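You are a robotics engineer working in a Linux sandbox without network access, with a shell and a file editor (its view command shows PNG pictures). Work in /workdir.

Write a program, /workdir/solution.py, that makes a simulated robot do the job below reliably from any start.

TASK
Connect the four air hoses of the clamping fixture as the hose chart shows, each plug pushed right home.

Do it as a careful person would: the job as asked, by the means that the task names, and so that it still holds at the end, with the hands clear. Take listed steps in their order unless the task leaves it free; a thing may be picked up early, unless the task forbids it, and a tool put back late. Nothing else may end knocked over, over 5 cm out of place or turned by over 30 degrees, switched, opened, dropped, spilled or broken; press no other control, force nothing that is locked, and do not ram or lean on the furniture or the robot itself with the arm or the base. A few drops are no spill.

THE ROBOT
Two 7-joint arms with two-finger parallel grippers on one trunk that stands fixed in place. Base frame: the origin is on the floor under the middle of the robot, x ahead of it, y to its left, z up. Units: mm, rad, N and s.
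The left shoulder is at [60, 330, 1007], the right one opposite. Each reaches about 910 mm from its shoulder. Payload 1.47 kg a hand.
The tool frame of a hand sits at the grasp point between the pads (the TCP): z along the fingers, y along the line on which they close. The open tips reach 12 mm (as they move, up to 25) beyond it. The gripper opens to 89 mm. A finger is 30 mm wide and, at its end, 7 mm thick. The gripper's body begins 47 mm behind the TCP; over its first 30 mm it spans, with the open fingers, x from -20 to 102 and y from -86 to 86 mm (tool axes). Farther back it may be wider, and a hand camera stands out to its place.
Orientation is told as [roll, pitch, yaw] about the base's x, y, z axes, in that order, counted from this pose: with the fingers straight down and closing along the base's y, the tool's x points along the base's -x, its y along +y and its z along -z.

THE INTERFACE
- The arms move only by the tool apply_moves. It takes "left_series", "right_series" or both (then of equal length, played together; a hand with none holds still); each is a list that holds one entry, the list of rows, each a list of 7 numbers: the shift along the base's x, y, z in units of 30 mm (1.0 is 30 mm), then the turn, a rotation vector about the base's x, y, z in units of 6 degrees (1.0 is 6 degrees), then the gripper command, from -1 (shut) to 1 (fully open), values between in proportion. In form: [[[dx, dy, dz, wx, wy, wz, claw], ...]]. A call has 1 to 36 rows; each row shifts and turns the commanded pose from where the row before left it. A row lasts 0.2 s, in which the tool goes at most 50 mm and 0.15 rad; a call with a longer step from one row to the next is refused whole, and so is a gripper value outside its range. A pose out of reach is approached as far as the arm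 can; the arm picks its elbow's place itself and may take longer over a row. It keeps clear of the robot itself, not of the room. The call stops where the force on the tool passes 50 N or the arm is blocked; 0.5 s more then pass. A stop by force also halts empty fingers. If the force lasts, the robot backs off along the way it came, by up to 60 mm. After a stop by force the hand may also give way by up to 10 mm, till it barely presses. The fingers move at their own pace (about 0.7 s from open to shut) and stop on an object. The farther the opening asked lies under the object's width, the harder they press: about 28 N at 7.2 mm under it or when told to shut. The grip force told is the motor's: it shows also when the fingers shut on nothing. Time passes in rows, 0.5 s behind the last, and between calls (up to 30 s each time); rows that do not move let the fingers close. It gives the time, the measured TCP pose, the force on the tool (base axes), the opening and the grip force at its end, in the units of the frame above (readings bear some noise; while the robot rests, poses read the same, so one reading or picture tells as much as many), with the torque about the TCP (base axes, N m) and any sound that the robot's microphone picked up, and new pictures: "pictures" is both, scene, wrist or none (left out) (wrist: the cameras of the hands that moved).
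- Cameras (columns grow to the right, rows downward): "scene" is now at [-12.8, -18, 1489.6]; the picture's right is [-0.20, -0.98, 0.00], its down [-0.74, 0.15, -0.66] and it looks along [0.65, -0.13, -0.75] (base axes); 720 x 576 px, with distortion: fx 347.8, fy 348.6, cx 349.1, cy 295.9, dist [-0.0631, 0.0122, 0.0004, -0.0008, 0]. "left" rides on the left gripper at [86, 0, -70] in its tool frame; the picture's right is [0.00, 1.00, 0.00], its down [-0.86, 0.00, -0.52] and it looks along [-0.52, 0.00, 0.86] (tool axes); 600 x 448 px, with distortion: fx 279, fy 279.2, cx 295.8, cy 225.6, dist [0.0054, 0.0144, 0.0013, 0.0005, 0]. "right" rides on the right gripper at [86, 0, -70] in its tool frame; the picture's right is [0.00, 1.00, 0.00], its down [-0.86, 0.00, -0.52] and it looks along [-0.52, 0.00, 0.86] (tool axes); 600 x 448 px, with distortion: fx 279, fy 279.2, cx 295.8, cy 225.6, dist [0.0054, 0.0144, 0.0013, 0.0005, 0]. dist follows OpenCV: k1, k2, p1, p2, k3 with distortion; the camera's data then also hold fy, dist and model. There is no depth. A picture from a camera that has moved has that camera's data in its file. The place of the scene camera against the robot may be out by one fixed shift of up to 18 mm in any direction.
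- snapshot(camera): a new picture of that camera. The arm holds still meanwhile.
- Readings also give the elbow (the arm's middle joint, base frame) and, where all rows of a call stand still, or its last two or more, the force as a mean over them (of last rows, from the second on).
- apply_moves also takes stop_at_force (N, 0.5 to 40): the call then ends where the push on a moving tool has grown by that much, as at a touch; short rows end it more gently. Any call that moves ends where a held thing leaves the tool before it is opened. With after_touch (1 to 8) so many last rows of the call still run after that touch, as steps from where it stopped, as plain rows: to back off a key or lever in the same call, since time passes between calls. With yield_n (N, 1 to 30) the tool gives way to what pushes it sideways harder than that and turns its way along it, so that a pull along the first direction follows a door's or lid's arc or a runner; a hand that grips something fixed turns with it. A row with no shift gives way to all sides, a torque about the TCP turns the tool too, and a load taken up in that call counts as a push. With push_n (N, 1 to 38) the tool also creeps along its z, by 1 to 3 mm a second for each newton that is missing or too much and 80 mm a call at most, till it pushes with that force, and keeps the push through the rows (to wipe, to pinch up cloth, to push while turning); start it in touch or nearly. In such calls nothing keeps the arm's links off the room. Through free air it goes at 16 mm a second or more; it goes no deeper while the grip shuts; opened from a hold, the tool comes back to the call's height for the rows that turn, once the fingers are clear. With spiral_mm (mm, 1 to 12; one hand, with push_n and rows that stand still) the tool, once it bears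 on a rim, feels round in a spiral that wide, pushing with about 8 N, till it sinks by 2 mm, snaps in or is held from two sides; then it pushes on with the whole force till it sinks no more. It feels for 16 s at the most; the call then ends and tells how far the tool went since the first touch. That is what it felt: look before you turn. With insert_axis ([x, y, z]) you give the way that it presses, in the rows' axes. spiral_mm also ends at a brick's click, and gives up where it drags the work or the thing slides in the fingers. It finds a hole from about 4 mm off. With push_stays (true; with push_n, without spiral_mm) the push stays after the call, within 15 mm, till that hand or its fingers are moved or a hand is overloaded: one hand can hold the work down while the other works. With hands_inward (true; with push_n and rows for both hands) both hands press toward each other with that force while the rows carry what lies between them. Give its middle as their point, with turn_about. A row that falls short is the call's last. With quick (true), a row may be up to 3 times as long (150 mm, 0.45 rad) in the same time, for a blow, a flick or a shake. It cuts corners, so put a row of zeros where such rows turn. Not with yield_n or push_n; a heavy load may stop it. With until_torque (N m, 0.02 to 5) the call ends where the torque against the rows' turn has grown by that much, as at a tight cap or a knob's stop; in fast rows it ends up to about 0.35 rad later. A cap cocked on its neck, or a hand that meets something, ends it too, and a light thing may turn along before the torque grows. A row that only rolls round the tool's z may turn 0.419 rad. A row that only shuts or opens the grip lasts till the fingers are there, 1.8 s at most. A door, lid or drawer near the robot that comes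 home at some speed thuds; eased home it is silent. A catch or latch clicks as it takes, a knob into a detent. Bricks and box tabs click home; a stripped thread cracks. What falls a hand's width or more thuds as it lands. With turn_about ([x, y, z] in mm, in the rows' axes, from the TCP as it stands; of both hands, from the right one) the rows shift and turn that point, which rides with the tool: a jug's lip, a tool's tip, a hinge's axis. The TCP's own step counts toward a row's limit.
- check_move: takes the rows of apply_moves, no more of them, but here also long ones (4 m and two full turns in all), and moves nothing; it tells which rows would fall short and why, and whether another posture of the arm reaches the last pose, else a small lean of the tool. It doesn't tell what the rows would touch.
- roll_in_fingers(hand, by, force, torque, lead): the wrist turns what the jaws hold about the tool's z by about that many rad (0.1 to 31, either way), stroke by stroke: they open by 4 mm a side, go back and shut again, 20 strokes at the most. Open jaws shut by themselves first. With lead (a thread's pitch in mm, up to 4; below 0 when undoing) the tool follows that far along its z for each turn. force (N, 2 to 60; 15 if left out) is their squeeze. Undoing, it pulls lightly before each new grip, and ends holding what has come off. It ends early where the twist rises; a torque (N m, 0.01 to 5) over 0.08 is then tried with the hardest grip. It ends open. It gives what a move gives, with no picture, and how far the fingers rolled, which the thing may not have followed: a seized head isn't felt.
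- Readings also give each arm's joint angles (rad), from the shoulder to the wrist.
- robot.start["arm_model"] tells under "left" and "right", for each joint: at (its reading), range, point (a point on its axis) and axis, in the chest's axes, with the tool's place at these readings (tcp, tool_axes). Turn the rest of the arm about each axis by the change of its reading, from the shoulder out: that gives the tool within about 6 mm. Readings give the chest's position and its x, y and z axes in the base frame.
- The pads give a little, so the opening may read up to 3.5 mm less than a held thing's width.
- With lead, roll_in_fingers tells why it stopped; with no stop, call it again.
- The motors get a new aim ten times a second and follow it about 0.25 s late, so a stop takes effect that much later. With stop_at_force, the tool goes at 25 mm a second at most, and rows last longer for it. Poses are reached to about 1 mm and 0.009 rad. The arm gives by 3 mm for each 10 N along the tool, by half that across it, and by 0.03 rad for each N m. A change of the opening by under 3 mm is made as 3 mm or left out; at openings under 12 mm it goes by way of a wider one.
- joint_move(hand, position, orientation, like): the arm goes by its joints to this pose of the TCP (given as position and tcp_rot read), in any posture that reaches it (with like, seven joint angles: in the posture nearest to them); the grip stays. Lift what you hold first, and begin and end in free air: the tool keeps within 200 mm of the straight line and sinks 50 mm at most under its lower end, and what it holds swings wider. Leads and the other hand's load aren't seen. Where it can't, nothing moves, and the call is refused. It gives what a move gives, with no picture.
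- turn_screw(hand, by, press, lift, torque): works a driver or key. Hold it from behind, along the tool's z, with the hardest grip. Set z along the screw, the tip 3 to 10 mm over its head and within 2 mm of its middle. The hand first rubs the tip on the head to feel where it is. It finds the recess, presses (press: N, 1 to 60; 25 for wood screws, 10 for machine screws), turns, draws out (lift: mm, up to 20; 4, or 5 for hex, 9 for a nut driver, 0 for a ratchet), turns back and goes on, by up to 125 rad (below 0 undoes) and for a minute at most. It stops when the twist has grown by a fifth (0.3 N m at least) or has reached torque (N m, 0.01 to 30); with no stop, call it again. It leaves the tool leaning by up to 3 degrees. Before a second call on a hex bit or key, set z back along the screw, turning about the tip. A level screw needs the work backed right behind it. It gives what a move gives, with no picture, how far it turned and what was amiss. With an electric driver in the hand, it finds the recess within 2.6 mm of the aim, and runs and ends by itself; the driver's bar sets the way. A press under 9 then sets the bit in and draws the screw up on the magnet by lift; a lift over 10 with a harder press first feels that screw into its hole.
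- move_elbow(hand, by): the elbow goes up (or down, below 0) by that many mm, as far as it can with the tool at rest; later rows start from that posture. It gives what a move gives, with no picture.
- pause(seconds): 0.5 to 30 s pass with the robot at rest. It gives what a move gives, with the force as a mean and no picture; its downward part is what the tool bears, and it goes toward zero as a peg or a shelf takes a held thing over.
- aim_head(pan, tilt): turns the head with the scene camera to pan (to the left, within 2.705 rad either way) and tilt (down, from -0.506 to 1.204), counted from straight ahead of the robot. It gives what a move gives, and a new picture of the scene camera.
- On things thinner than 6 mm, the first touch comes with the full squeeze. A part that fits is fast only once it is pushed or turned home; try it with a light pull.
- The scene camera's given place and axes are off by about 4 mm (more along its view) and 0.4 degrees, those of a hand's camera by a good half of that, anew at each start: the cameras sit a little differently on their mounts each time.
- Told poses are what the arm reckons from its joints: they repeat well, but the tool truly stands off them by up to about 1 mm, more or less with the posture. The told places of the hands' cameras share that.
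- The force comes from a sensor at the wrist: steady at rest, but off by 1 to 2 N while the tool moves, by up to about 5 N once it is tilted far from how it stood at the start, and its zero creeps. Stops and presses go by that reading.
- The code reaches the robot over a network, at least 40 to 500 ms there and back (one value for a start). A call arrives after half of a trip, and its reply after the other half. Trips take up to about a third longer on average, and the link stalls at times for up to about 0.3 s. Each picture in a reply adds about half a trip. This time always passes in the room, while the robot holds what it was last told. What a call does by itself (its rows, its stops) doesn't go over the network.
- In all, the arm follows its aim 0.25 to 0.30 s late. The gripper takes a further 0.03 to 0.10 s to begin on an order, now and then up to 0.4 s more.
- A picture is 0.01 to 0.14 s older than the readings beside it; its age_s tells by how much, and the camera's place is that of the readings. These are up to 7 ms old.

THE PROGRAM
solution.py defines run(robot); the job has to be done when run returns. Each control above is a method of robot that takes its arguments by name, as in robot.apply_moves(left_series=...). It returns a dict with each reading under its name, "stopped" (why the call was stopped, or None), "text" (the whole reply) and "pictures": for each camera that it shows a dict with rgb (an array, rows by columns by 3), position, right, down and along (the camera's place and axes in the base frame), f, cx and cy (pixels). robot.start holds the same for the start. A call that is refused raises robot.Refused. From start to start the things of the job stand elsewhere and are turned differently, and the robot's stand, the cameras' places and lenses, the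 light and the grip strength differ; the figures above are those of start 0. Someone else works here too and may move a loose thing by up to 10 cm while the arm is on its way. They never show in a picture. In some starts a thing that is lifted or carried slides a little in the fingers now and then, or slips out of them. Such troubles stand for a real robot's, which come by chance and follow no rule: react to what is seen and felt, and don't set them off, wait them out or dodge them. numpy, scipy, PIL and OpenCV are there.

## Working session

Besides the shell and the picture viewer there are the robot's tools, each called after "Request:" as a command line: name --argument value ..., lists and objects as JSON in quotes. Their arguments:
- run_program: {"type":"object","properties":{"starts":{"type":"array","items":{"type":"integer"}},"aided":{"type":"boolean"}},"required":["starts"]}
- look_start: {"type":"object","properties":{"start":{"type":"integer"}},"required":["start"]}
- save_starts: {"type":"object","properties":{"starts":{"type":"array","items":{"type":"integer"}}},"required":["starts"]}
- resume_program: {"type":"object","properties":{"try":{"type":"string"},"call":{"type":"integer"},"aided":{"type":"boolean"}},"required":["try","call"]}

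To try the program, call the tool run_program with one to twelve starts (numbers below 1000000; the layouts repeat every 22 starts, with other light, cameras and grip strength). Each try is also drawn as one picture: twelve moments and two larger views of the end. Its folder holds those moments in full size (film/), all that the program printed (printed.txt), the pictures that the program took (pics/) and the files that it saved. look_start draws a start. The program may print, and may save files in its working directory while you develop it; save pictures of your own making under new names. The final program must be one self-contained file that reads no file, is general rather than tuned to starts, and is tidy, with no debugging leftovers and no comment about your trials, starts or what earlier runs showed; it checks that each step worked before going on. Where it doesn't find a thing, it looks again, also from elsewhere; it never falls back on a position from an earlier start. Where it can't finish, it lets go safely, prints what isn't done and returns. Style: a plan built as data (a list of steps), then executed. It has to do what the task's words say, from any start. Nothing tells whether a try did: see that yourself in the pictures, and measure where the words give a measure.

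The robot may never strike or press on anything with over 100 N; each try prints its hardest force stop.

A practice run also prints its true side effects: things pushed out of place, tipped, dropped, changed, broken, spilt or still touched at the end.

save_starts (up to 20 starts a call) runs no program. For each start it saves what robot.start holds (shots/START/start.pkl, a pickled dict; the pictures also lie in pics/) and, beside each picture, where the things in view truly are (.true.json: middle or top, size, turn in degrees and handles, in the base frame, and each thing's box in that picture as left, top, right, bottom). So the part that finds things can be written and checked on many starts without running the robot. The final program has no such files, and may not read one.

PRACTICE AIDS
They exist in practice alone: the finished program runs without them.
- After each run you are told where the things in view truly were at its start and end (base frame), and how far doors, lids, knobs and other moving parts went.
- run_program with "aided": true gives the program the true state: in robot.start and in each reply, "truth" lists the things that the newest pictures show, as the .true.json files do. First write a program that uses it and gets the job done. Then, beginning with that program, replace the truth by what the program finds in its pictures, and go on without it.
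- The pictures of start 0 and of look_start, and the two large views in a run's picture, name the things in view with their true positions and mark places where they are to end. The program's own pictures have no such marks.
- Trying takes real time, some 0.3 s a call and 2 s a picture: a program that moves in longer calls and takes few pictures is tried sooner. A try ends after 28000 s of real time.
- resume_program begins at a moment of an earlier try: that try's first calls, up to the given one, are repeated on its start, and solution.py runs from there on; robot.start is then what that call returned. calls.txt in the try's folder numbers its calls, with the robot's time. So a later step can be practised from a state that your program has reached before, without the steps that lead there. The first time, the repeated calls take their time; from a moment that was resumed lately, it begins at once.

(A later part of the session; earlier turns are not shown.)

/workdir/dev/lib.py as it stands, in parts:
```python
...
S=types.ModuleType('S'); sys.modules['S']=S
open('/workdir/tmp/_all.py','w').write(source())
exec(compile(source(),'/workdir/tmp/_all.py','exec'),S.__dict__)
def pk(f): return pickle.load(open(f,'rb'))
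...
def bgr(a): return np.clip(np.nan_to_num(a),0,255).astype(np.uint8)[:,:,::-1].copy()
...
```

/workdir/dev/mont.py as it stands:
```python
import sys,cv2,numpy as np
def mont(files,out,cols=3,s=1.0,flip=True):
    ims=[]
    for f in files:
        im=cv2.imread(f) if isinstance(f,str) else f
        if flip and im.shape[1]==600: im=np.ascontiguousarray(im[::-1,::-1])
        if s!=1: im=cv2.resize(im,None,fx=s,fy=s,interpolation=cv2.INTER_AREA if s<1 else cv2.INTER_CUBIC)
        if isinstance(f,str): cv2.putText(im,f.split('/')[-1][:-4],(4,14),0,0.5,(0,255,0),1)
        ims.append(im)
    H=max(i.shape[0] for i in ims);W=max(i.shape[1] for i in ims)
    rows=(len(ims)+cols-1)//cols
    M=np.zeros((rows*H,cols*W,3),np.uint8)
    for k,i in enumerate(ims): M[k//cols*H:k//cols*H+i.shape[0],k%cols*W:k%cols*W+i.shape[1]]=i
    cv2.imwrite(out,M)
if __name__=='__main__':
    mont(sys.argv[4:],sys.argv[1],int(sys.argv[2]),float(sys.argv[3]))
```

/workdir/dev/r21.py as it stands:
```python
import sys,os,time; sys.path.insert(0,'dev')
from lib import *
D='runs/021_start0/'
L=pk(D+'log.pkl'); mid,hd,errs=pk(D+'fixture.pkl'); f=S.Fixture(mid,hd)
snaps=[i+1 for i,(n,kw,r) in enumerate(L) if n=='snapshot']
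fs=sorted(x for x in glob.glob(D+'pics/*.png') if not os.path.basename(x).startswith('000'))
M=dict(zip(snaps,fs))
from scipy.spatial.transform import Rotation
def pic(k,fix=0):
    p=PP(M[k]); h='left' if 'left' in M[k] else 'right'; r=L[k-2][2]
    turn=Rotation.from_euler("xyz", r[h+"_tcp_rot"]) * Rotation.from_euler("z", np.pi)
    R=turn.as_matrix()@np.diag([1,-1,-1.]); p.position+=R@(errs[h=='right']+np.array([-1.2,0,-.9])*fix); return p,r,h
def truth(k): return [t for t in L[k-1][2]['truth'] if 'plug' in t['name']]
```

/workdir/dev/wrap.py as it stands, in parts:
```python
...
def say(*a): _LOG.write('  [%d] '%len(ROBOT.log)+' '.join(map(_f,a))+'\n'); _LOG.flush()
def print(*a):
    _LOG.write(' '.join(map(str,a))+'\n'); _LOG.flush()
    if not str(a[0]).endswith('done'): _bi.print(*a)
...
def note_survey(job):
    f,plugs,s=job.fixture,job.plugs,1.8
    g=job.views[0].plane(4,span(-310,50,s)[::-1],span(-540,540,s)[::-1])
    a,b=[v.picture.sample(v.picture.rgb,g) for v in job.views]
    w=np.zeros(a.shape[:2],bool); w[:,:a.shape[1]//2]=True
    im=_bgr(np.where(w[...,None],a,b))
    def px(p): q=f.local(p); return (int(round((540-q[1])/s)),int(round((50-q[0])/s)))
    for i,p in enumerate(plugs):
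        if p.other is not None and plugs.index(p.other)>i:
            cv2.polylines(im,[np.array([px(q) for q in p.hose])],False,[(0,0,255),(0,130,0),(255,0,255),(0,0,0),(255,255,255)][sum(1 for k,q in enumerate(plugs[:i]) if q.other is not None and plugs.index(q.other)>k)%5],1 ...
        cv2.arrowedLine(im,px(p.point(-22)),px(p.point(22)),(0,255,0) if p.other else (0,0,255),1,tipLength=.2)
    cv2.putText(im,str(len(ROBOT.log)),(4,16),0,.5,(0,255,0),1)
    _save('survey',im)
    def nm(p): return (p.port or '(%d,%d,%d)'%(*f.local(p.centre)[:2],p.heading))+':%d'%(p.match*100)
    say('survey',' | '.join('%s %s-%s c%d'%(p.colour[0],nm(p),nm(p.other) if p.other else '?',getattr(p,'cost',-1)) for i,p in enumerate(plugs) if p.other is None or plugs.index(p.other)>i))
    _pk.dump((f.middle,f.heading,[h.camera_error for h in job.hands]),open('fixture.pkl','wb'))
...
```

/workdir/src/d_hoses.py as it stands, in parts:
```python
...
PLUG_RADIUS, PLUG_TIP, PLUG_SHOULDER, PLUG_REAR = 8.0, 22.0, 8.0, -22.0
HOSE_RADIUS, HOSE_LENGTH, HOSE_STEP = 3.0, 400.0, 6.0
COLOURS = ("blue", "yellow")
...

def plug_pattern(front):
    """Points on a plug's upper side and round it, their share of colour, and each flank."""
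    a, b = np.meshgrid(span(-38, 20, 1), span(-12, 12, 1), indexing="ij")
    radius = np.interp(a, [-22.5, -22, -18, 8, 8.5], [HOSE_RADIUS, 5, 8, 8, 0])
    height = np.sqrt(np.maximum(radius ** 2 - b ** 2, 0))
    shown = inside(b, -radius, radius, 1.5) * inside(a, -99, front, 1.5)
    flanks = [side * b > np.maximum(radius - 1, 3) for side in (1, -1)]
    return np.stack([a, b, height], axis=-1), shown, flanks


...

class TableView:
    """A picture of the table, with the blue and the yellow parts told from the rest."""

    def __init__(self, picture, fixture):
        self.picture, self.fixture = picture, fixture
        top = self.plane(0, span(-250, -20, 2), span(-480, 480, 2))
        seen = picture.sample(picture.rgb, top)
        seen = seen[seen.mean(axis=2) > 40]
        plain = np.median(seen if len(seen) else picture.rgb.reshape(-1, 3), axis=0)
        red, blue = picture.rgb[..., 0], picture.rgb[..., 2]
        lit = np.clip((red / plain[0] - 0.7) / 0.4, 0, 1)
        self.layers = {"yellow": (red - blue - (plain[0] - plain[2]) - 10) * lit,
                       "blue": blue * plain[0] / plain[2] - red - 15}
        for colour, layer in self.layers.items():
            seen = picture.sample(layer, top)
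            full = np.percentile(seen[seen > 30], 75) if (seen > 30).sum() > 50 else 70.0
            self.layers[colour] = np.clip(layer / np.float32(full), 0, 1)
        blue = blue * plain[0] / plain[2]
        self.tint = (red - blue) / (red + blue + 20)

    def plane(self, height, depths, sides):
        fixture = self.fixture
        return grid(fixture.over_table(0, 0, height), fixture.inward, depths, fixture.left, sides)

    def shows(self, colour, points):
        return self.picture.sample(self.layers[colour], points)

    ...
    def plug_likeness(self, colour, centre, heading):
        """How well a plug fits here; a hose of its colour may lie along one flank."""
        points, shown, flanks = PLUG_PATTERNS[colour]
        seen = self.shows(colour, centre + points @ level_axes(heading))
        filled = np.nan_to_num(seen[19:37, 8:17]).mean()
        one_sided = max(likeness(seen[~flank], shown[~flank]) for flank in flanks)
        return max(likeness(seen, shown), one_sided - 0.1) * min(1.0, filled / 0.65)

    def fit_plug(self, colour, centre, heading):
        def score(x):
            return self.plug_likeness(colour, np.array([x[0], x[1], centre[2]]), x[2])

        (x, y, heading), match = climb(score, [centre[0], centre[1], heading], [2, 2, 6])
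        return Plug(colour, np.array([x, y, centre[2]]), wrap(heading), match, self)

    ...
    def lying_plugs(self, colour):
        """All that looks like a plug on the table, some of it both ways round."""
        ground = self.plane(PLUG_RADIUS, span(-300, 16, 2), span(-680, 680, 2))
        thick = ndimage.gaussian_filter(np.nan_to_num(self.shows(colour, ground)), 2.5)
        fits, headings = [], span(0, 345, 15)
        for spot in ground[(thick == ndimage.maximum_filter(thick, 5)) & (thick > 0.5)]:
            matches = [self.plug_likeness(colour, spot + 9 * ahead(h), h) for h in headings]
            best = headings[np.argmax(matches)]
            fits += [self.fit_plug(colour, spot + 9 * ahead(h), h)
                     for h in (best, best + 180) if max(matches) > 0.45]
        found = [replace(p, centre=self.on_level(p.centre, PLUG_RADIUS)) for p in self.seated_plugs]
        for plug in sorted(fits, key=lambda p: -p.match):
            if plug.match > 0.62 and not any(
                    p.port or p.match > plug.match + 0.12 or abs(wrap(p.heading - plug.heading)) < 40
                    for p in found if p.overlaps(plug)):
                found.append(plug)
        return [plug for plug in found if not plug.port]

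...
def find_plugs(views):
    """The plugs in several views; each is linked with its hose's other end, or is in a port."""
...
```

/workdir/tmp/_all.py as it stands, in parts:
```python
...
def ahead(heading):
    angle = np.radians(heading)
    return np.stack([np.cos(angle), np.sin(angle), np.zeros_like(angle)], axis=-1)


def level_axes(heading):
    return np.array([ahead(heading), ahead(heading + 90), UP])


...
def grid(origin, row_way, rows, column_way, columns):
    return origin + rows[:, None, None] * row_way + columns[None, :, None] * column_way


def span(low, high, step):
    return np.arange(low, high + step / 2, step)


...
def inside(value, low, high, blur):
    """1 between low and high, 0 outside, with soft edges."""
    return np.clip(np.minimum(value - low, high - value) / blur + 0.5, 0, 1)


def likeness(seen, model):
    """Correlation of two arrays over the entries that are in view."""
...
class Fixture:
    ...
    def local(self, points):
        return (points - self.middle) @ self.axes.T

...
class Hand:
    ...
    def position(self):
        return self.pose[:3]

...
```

View /workdir/tmp/a.png

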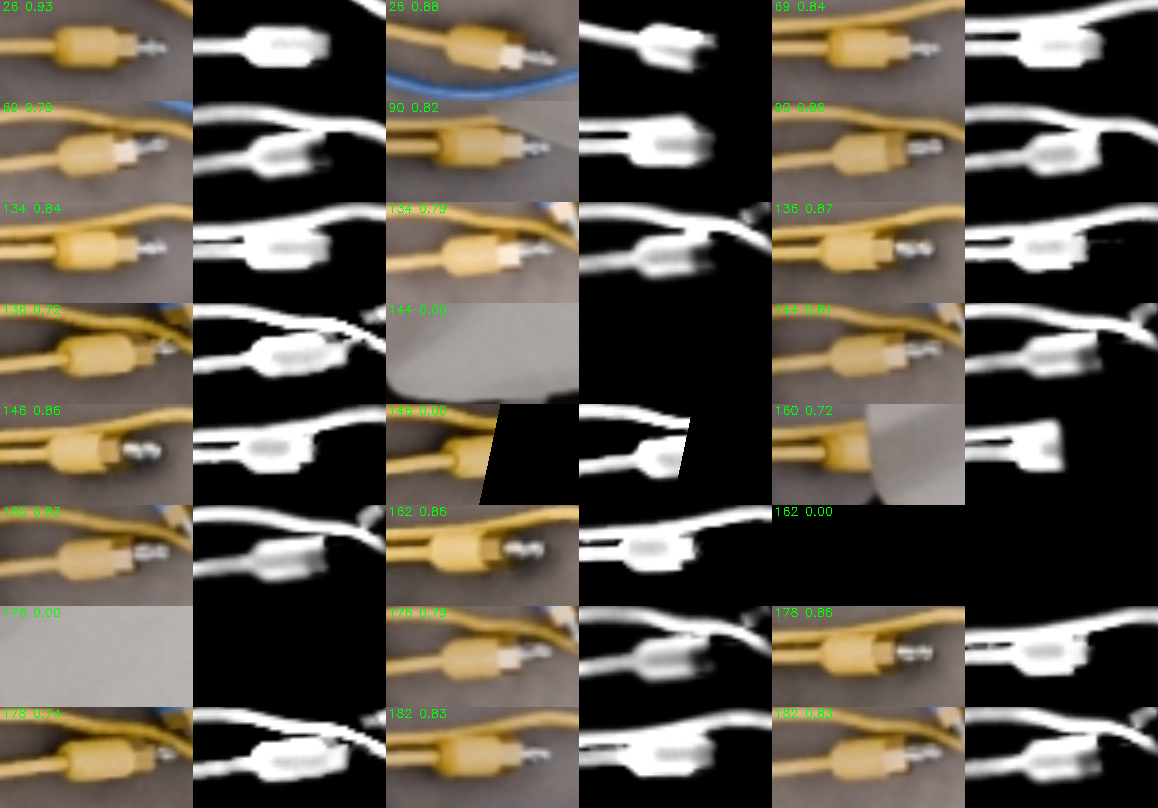

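```bash
cd /workdir && python3 - <<'E'
s=open('src/d_hoses.py').read()
a=s.index('def plug_pattern(front)'); b=s.index('class TableView')
s=s[:a]+'''def plug_pattern(colour, a, b):
    """A plug from above: its height, its share of colour, and all but one or the other flank."""
    radius = np.interp(a, [-22.5, -22, -18, 8, 8.5], [HOSE_RADIUS, 5, 8, 8, 0])
    height = np.sqrt(np.maximum(radius ** 2 - b ** 2, 0))
    front = PLUG_SHOULDER if colour == "yellow" else 0.0  # the brass hexagon passes for yellow
    shown = inside(b, -radius, radius, 1.5) * inside(a, -99, front, 1.5)
    near = (a >= -38) & (a <= 20) & (np.abs(b) <= 12)
    halves = [near & (side * b <= np.maximum(radius - 1, 3)) for side in (1, -1)]
    return np.stack([a, b, height], axis=-1), shown, halves


PLUG_PATTERNS = {colour: plug_pattern(colour, *np.mgrid[-38:21, -12:13]) for colour in COLOURS}


'''+s[b:]
a=s.index('        points, shown, flanks = PLUG_PATTERNS[colour]'); b=s.index('    def fit_plug')
s=s[:a]+'''        points, shown, halves = PLUG_PATTERNS[colour]
        seen = self.shows(colour, centre + points @ level_axes(heading))
        filled = np.nan_to_num(seen[19:37, 8:17]).mean()
        one_sided = max(likeness(seen[half], shown[half]) for half in halves)
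        return max(likeness(seen, shown), one_sided - 0.1) * min(1.0, filled / 0.65)

'''+s[b:]
a=s.index('        ground = self.plane(PLUG_RADIUS'); b=s.index('        found = [replace')
s=s[:a]+'''        ground = self.plane(PLUG_RADIUS, span(-300, 16, 2), span(-600, 600, 2))
        seen, headings = np.nan_to_num(self.shows(colour, ground)), span(0, 345, 15)
        window = grid(0, self.fixture.inward, span(-38, 38, 2), self.fixture.left, span(-38, 38, 2))
        contrast = np.zeros((len(headings), *seen.shape))
        for layer, heading in zip(contrast, headings):
            _, shown, halves = plug_pattern(colour, window @ ahead(heading), window @ ahead(heading + 90))
            for half in halves:
                kernel = (shown - shown[half].mean()) * half
                np.maximum(layer, cv2.filter2D(seen, -1, kernel / np.sum(kernel ** 2)), out=layer)
        peaks = (contrast == ndimage.maximum_filter(contrast, (5, 7, 7), mode="wrap")) & (contrast > 0.62)
        fits = [self.fit_plug(colour, ground[i, j], headings[k]) for k, i, j in np.argwhere(peaks)]
        say('peaks', len(fits))  #DBG
'''+s[b:]
open('src/d_hoses.py','w').write(s)
E
sed -i 's/^exec(compile(source()/S.say=lambda *a: None\nexec(compile(source()/' dev/lib.py
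cat > tmp/t.py <<'E'
exec(open('dev/r21.py').read())
S.say=lambda *a: print(a[1],end=' ')
for a,b in [(26,28),(47,49),(69,71),(90,92),(134,136),(144,146),(160,162),(176,178),(182,184),(214,216),(242,244),(354,356),(411,413),(452,454)]:
    t0=time.time(); views=[S.TableView(pic(k,1)[0],f) for k in (a,b)]; pl=S.find_plugs(views); T=truth(a)+truth(b)
    def nm(p): return (p.port or '(%d,%d,%d)'%(*f.local(p.centre)[:2],p.heading))+':%d e%.0f'%(p.match*100,min(np.linalg.norm((p.centre-t['centre'])[:2]) for t in T))
    print(b,'%.1fs'%(time.time()-t0),' | '.join('%s %s-%s c%d'%(p.colour[0],nm(p),nm(p.other) if p.other else '?',getattr(p,'cost',-1)) for i,p in enumerate(pl) if p.other is None or pl.index(p.other)>i))
E
python3 tmp/t.py
```

```text
9 9 10 10 28 3.8s b (-75,-145,-87):97 e4-(-86,289,91):97 e1 c2 | b (-183,32,88):98 e2-(-193,-406,-90):98 e4 c2 | y (-142,414,90):91 e1-(-147,-22,-90):93 e3 c4 | y (-166,-273,-100):94 e4-(-89,158,80):87 e3 c5
9 10 8 10 49 3.4s b (-68,356,47):98 e1-(-109,61,-11):95 e2 c3 | b (-193,-406,-91):98 e4-(-184,33,88):98 e2 c2 | y (-269,400,-11):72 e129-(-269,387,8):80 e131 c25 | y (-189,-263,-107):96 e3-(-138,168,94):84 e3 c6
7 9 13 10 71 4.0s b (-104,312,58):98 e1-(-219,-78,-74):86 e11 c5 | b (-193,-405,-90):97 e4-(-184,33,87):98 e2 c2 | y (-148,-23,-89):84 e3-(-142,413,89):90 e1 c8 | y (-190,-263,-106):95 e3-(-141,169,98):76 e3 c7
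8 11 10 8 92 3.3s b (-113,68,5):91 e3-(-100,317,39):97 e1 c4 | b (-184,32,87):96 e1-(-194,-406,-90):98 e3 c2 | y (-142,414,89):93 e1-(-149,-19,-90):81 e7 c10 | y (-269,424,7):80 e129-(-269,438,-10):73 e130 c32
9 9 13 11 136 3.7s b (-111,323,7):96 e1-(-170,200,30):97 e0 c4 | b (-184,30,88):98 e1-(-193,-408,-90):98 e4 c2 | y (-150,-22,-88):83 e3-(-142,414,89):90 e1 c7 | y (-187,-256,-103):95 e4-(-148,178,96):72 e2 c7
6 6 8 8 146 3.3s b (-111,324,6):96 e2-(-170,201,30):97 e1 c4 | b (-184,30,88):98 e1-(-193,-408,-90):98 e3 c1 | y (-143,414,89):92 e1-(-149,34,-76):68 e36 c21 | y (-146,166,96):81 e10-(-187,-255,-103):92 e4 c7
6 6 8 8 162 3.3s b (-111,324,5):96 e1-(-169,201,30):96 e1 c5 | b (-183,31,88):98 e3-(-193,-408,-90):98 e4 c2 | y (-269,438,-10):73 e130-(-269,425,7):80 e128 c29 | y (-150,-9,-88):72 e16-(-142,414,90):93 e1 c11
6 9 8 10 178 3.8s b (-112,323,6):96 e2-(-170,199,30):97 e1 c4 | b (-184,30,88):98 e1-(-193,-408,-90):98 e4 c2 | y (-148,178,96):74 e3-(-187,-256,-103):96 e3 c7
9 6 10 8 184 3.3s b (-170,201,30):97 e1-(-112,324,6):96 e2 c4 | b (-184,30,88):98 e2-(-193,-408,-90):98 e3 c2 | y (-143,414,89):92 e2-(-151,-20,-88):83 e5 c7 | y (-270,402,-10):71 e129-(-270,387,8):80 e132 c23
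6 5 10 8 216 3.3s b (-178,194,26):96 e2-(-103,317,3):96 e1 c5 | b (-179,31,85):84 e3-(-193,-408,-89):98 e3 c8 | y (-173,-52,-76):86 e4-(-125,377,82):94 e1 c6 | y (-269,425,7):80 e153-(-269,440,-9):73 e157 c30
8 9 9 10 244 3.9s b (-126,262,-17):95 e0-(-204,169,10):97 e0 c8 | b (-193,-408,-89):98 e4-(-182,29,85):98 e1 c1 | y (-147,178,94):87 e2-(-187,-257,-103):97 e3 c5
20 17 11 10 356 4.7s b B:98 e2-(-203,167,6):96 e1 c4 | b 3:95 e3-C:98 e2 c4 | y (-208,-88,-77):90 e2-(-145,333,74):95 e1 c5 | y (-188,-256,-103):95 e2-(-148,177,94):87 e2 c7
18 14 16 10 413 4.6s b 3:95 e3-C:98 e2 c5 | y (-212,-64,-95):92 e3-A:90 e2 c6 | y (-187,-256,-103):95 e3-(-147,167,92):80 e8 c8 | b B:98 e3-? c-1
20 15 12 12 454 4.6s b (-284,168,172):79 e19-B:98 e2 c15 | b C:98 e3-3:95 e3 c7 | y A:89 e2-(-212,-64,-96):92 e3 c6 | y (-161,98,86):89 e3-D:91 e3 c6
```

```bash
cd /workdir && python3 - <<'E'
s=open('src/d_hoses.py').read()
s=s.replace('''            self.layers[colour] = np.clip(layer / np.float32(full), 0, 1)
''','''            layer = np.clip(layer / np.float32(full), 0, 1)
            width = int(30 * picture.focal[0] / (picture.position[2] - fixture.table)) * 2 + 1
            broad = cv2.medianBlur((255 * layer).astype(np.uint8), width) > 60
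            self.layers[colour] = np.where(broad, np.float32(0.4), layer)  # floor or wood, no hose
''')
open('src/d_hoses.py','w').write(s)
E
python3 tmp/t.py
cat > tmp/t3.py <<'E'
exec(open('dev/r21.py').read())
ims=[]
for k in (47,49,69,214,216,242,244,413,248,256):
    v=S.TableView(pic(k,1)[0],f)
    ims.append(bgr(np.dstack([v.layers['yellow'],v.layers['yellow'],v.layers['blue']])*200+v.picture.grey[...,None]*.3)[:300])
mont(ims,'tmp/a.png',2,1,flip=False)
E
python3 tmp/t3.py
```

```text
9 9 6 6 28 2.9s b (-75,-145,-87):97 e4-(-86,289,91):97 e1 c2 | b (-183,32,88):98 e2-(-193,-406,-90):98 e4 c2 | y (-142,414,90):91 e1-(-147,-22,-90):93 e3 c4 | y (-166,-273,-100):94 e4-(-89,158,80):87 e3 c5
9 10 4 6 49 2.6s b (-68,356,47):98 e1-(-109,61,-11):95 e2 c3 | b (-193,-406,-91):98 e4-(-184,33,88):98 e2 c2 | y (-189,-263,-107):96 e3-(-138,168,94):84 e3 c6
7 9 9 6 71 3.2s b (-104,312,58):98 e1-(-219,-78,-74):86 e11 c5 | b (-193,-405,-90):97 e4-(-184,33,87):98 e2 c2 | y (-148,-23,-89):84 e3-(-142,413,89):90 e1 c8 | y (-190,-263,-106):95 e3-(-141,169,98):76 e3 c7
8 11 6 4 92 2.9s b (-113,68,5):91 e3-(-100,317,39):97 e1 c4 | b (-184,32,87):96 e1-(-194,-406,-90):98 e3 c2 | y (-142,414,89):93 e1-(-149,-19,-90):81 e7 c10
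9 9 9 7 136 3.3s b (-111,323,7):96 e1-(-170,200,30):97 e0 c4 | b (-184,30,88):98 e1-(-193,-408,-90):98 e4 c2 | y (-150,-22,-88):83 e3-(-142,414,89):90 e1 c7 | y (-187,-256,-103):95 e4-(-148,178,96):72 e2 c7
6 6 4 4 146 2.5s b (-111,324,6):96 e2-(-170,201,30):97 e1 c4 | b (-184,30,88):98 e1-(-193,-408,-90):98 e3 c1 | y (-143,414,89):92 e1-(-149,34,-76):68 e36 c21 | y (-146,166,96):81 e10-(-187,-255,-103):92 e4 c7
6 6 4 3 162 2.5s b (-111,324,5):96 e1-(-169,201,30):96 e1 c5 | b (-183,31,88):98 e3-(-193,-408,-90):98 e4 c2 | y (-150,-9,-88):72 e16-(-142,414,90):93 e1 c11
6 9 4 6 178 2.9s b (-112,323,6):96 e2-(-170,199,30):97 e1 c4 | b (-184,30,88):98 e1-(-193,-408,-90):98 e4 c2 | y (-148,178,96):74 e3-(-187,-256,-103):96 e3 c7
9 6 6 4 184 2.5s b (-170,201,30):97 e1-(-112,324,6):96 e2 c4 | b (-184,30,88):98 e2-(-193,-408,-90):98 e3 c2 | y (-143,414,89):92 e2-(-151,-20,-88):83 e5 c7
6 5 6 4 216 2.6s b (-178,194,26):96 e2-(-103,317,3):96 e1 c5 | b (-179,31,85):84 e3-(-193,-408,-89):98 e3 c8 | y (-173,-52,-76):86 e4-(-125,377,82):94 e1 c6
8 9 5 6 244 3.1s b (-126,262,-17):95 e0-(-204,169,10):97 e0 c8 | b (-193,-408,-89):98 e4-(-182,29,85):98 e1 c1 | y (-147,178,94):87 e2-(-187,-257,-103):97 e3 c5
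20 17 7 6 356 3.9s b B:98 e2-(-203,167,6):96 e1 c4 | b 3:95 e3-C:98 e2 c4 | y (-208,-88,-77):90 e2-(-145,333,74):95 e1 c5 | y (-188,-256,-103):95 e2-(-148,177,94):87 e2 c7
18 14 12 6 413 3.9s b 3:95 e3-C:98 e2 c5 | y (-212,-64,-95):92 e3-A:90 e2 c6 | y (-187,-256,-103):95 e3-(-147,167,92):80 e8 c8 | b B:98 e3-? c-1
20 14 8 8 454 3.7s b (-284,168,172):79 e19-B:98 e2 c15 | b C:98 e3-3:95 e3 c7 | y A:89 e2-(-212,-64,-96):92 e3 c6 | y (-161,98,86):89 e3-D:91 e3 c6
```

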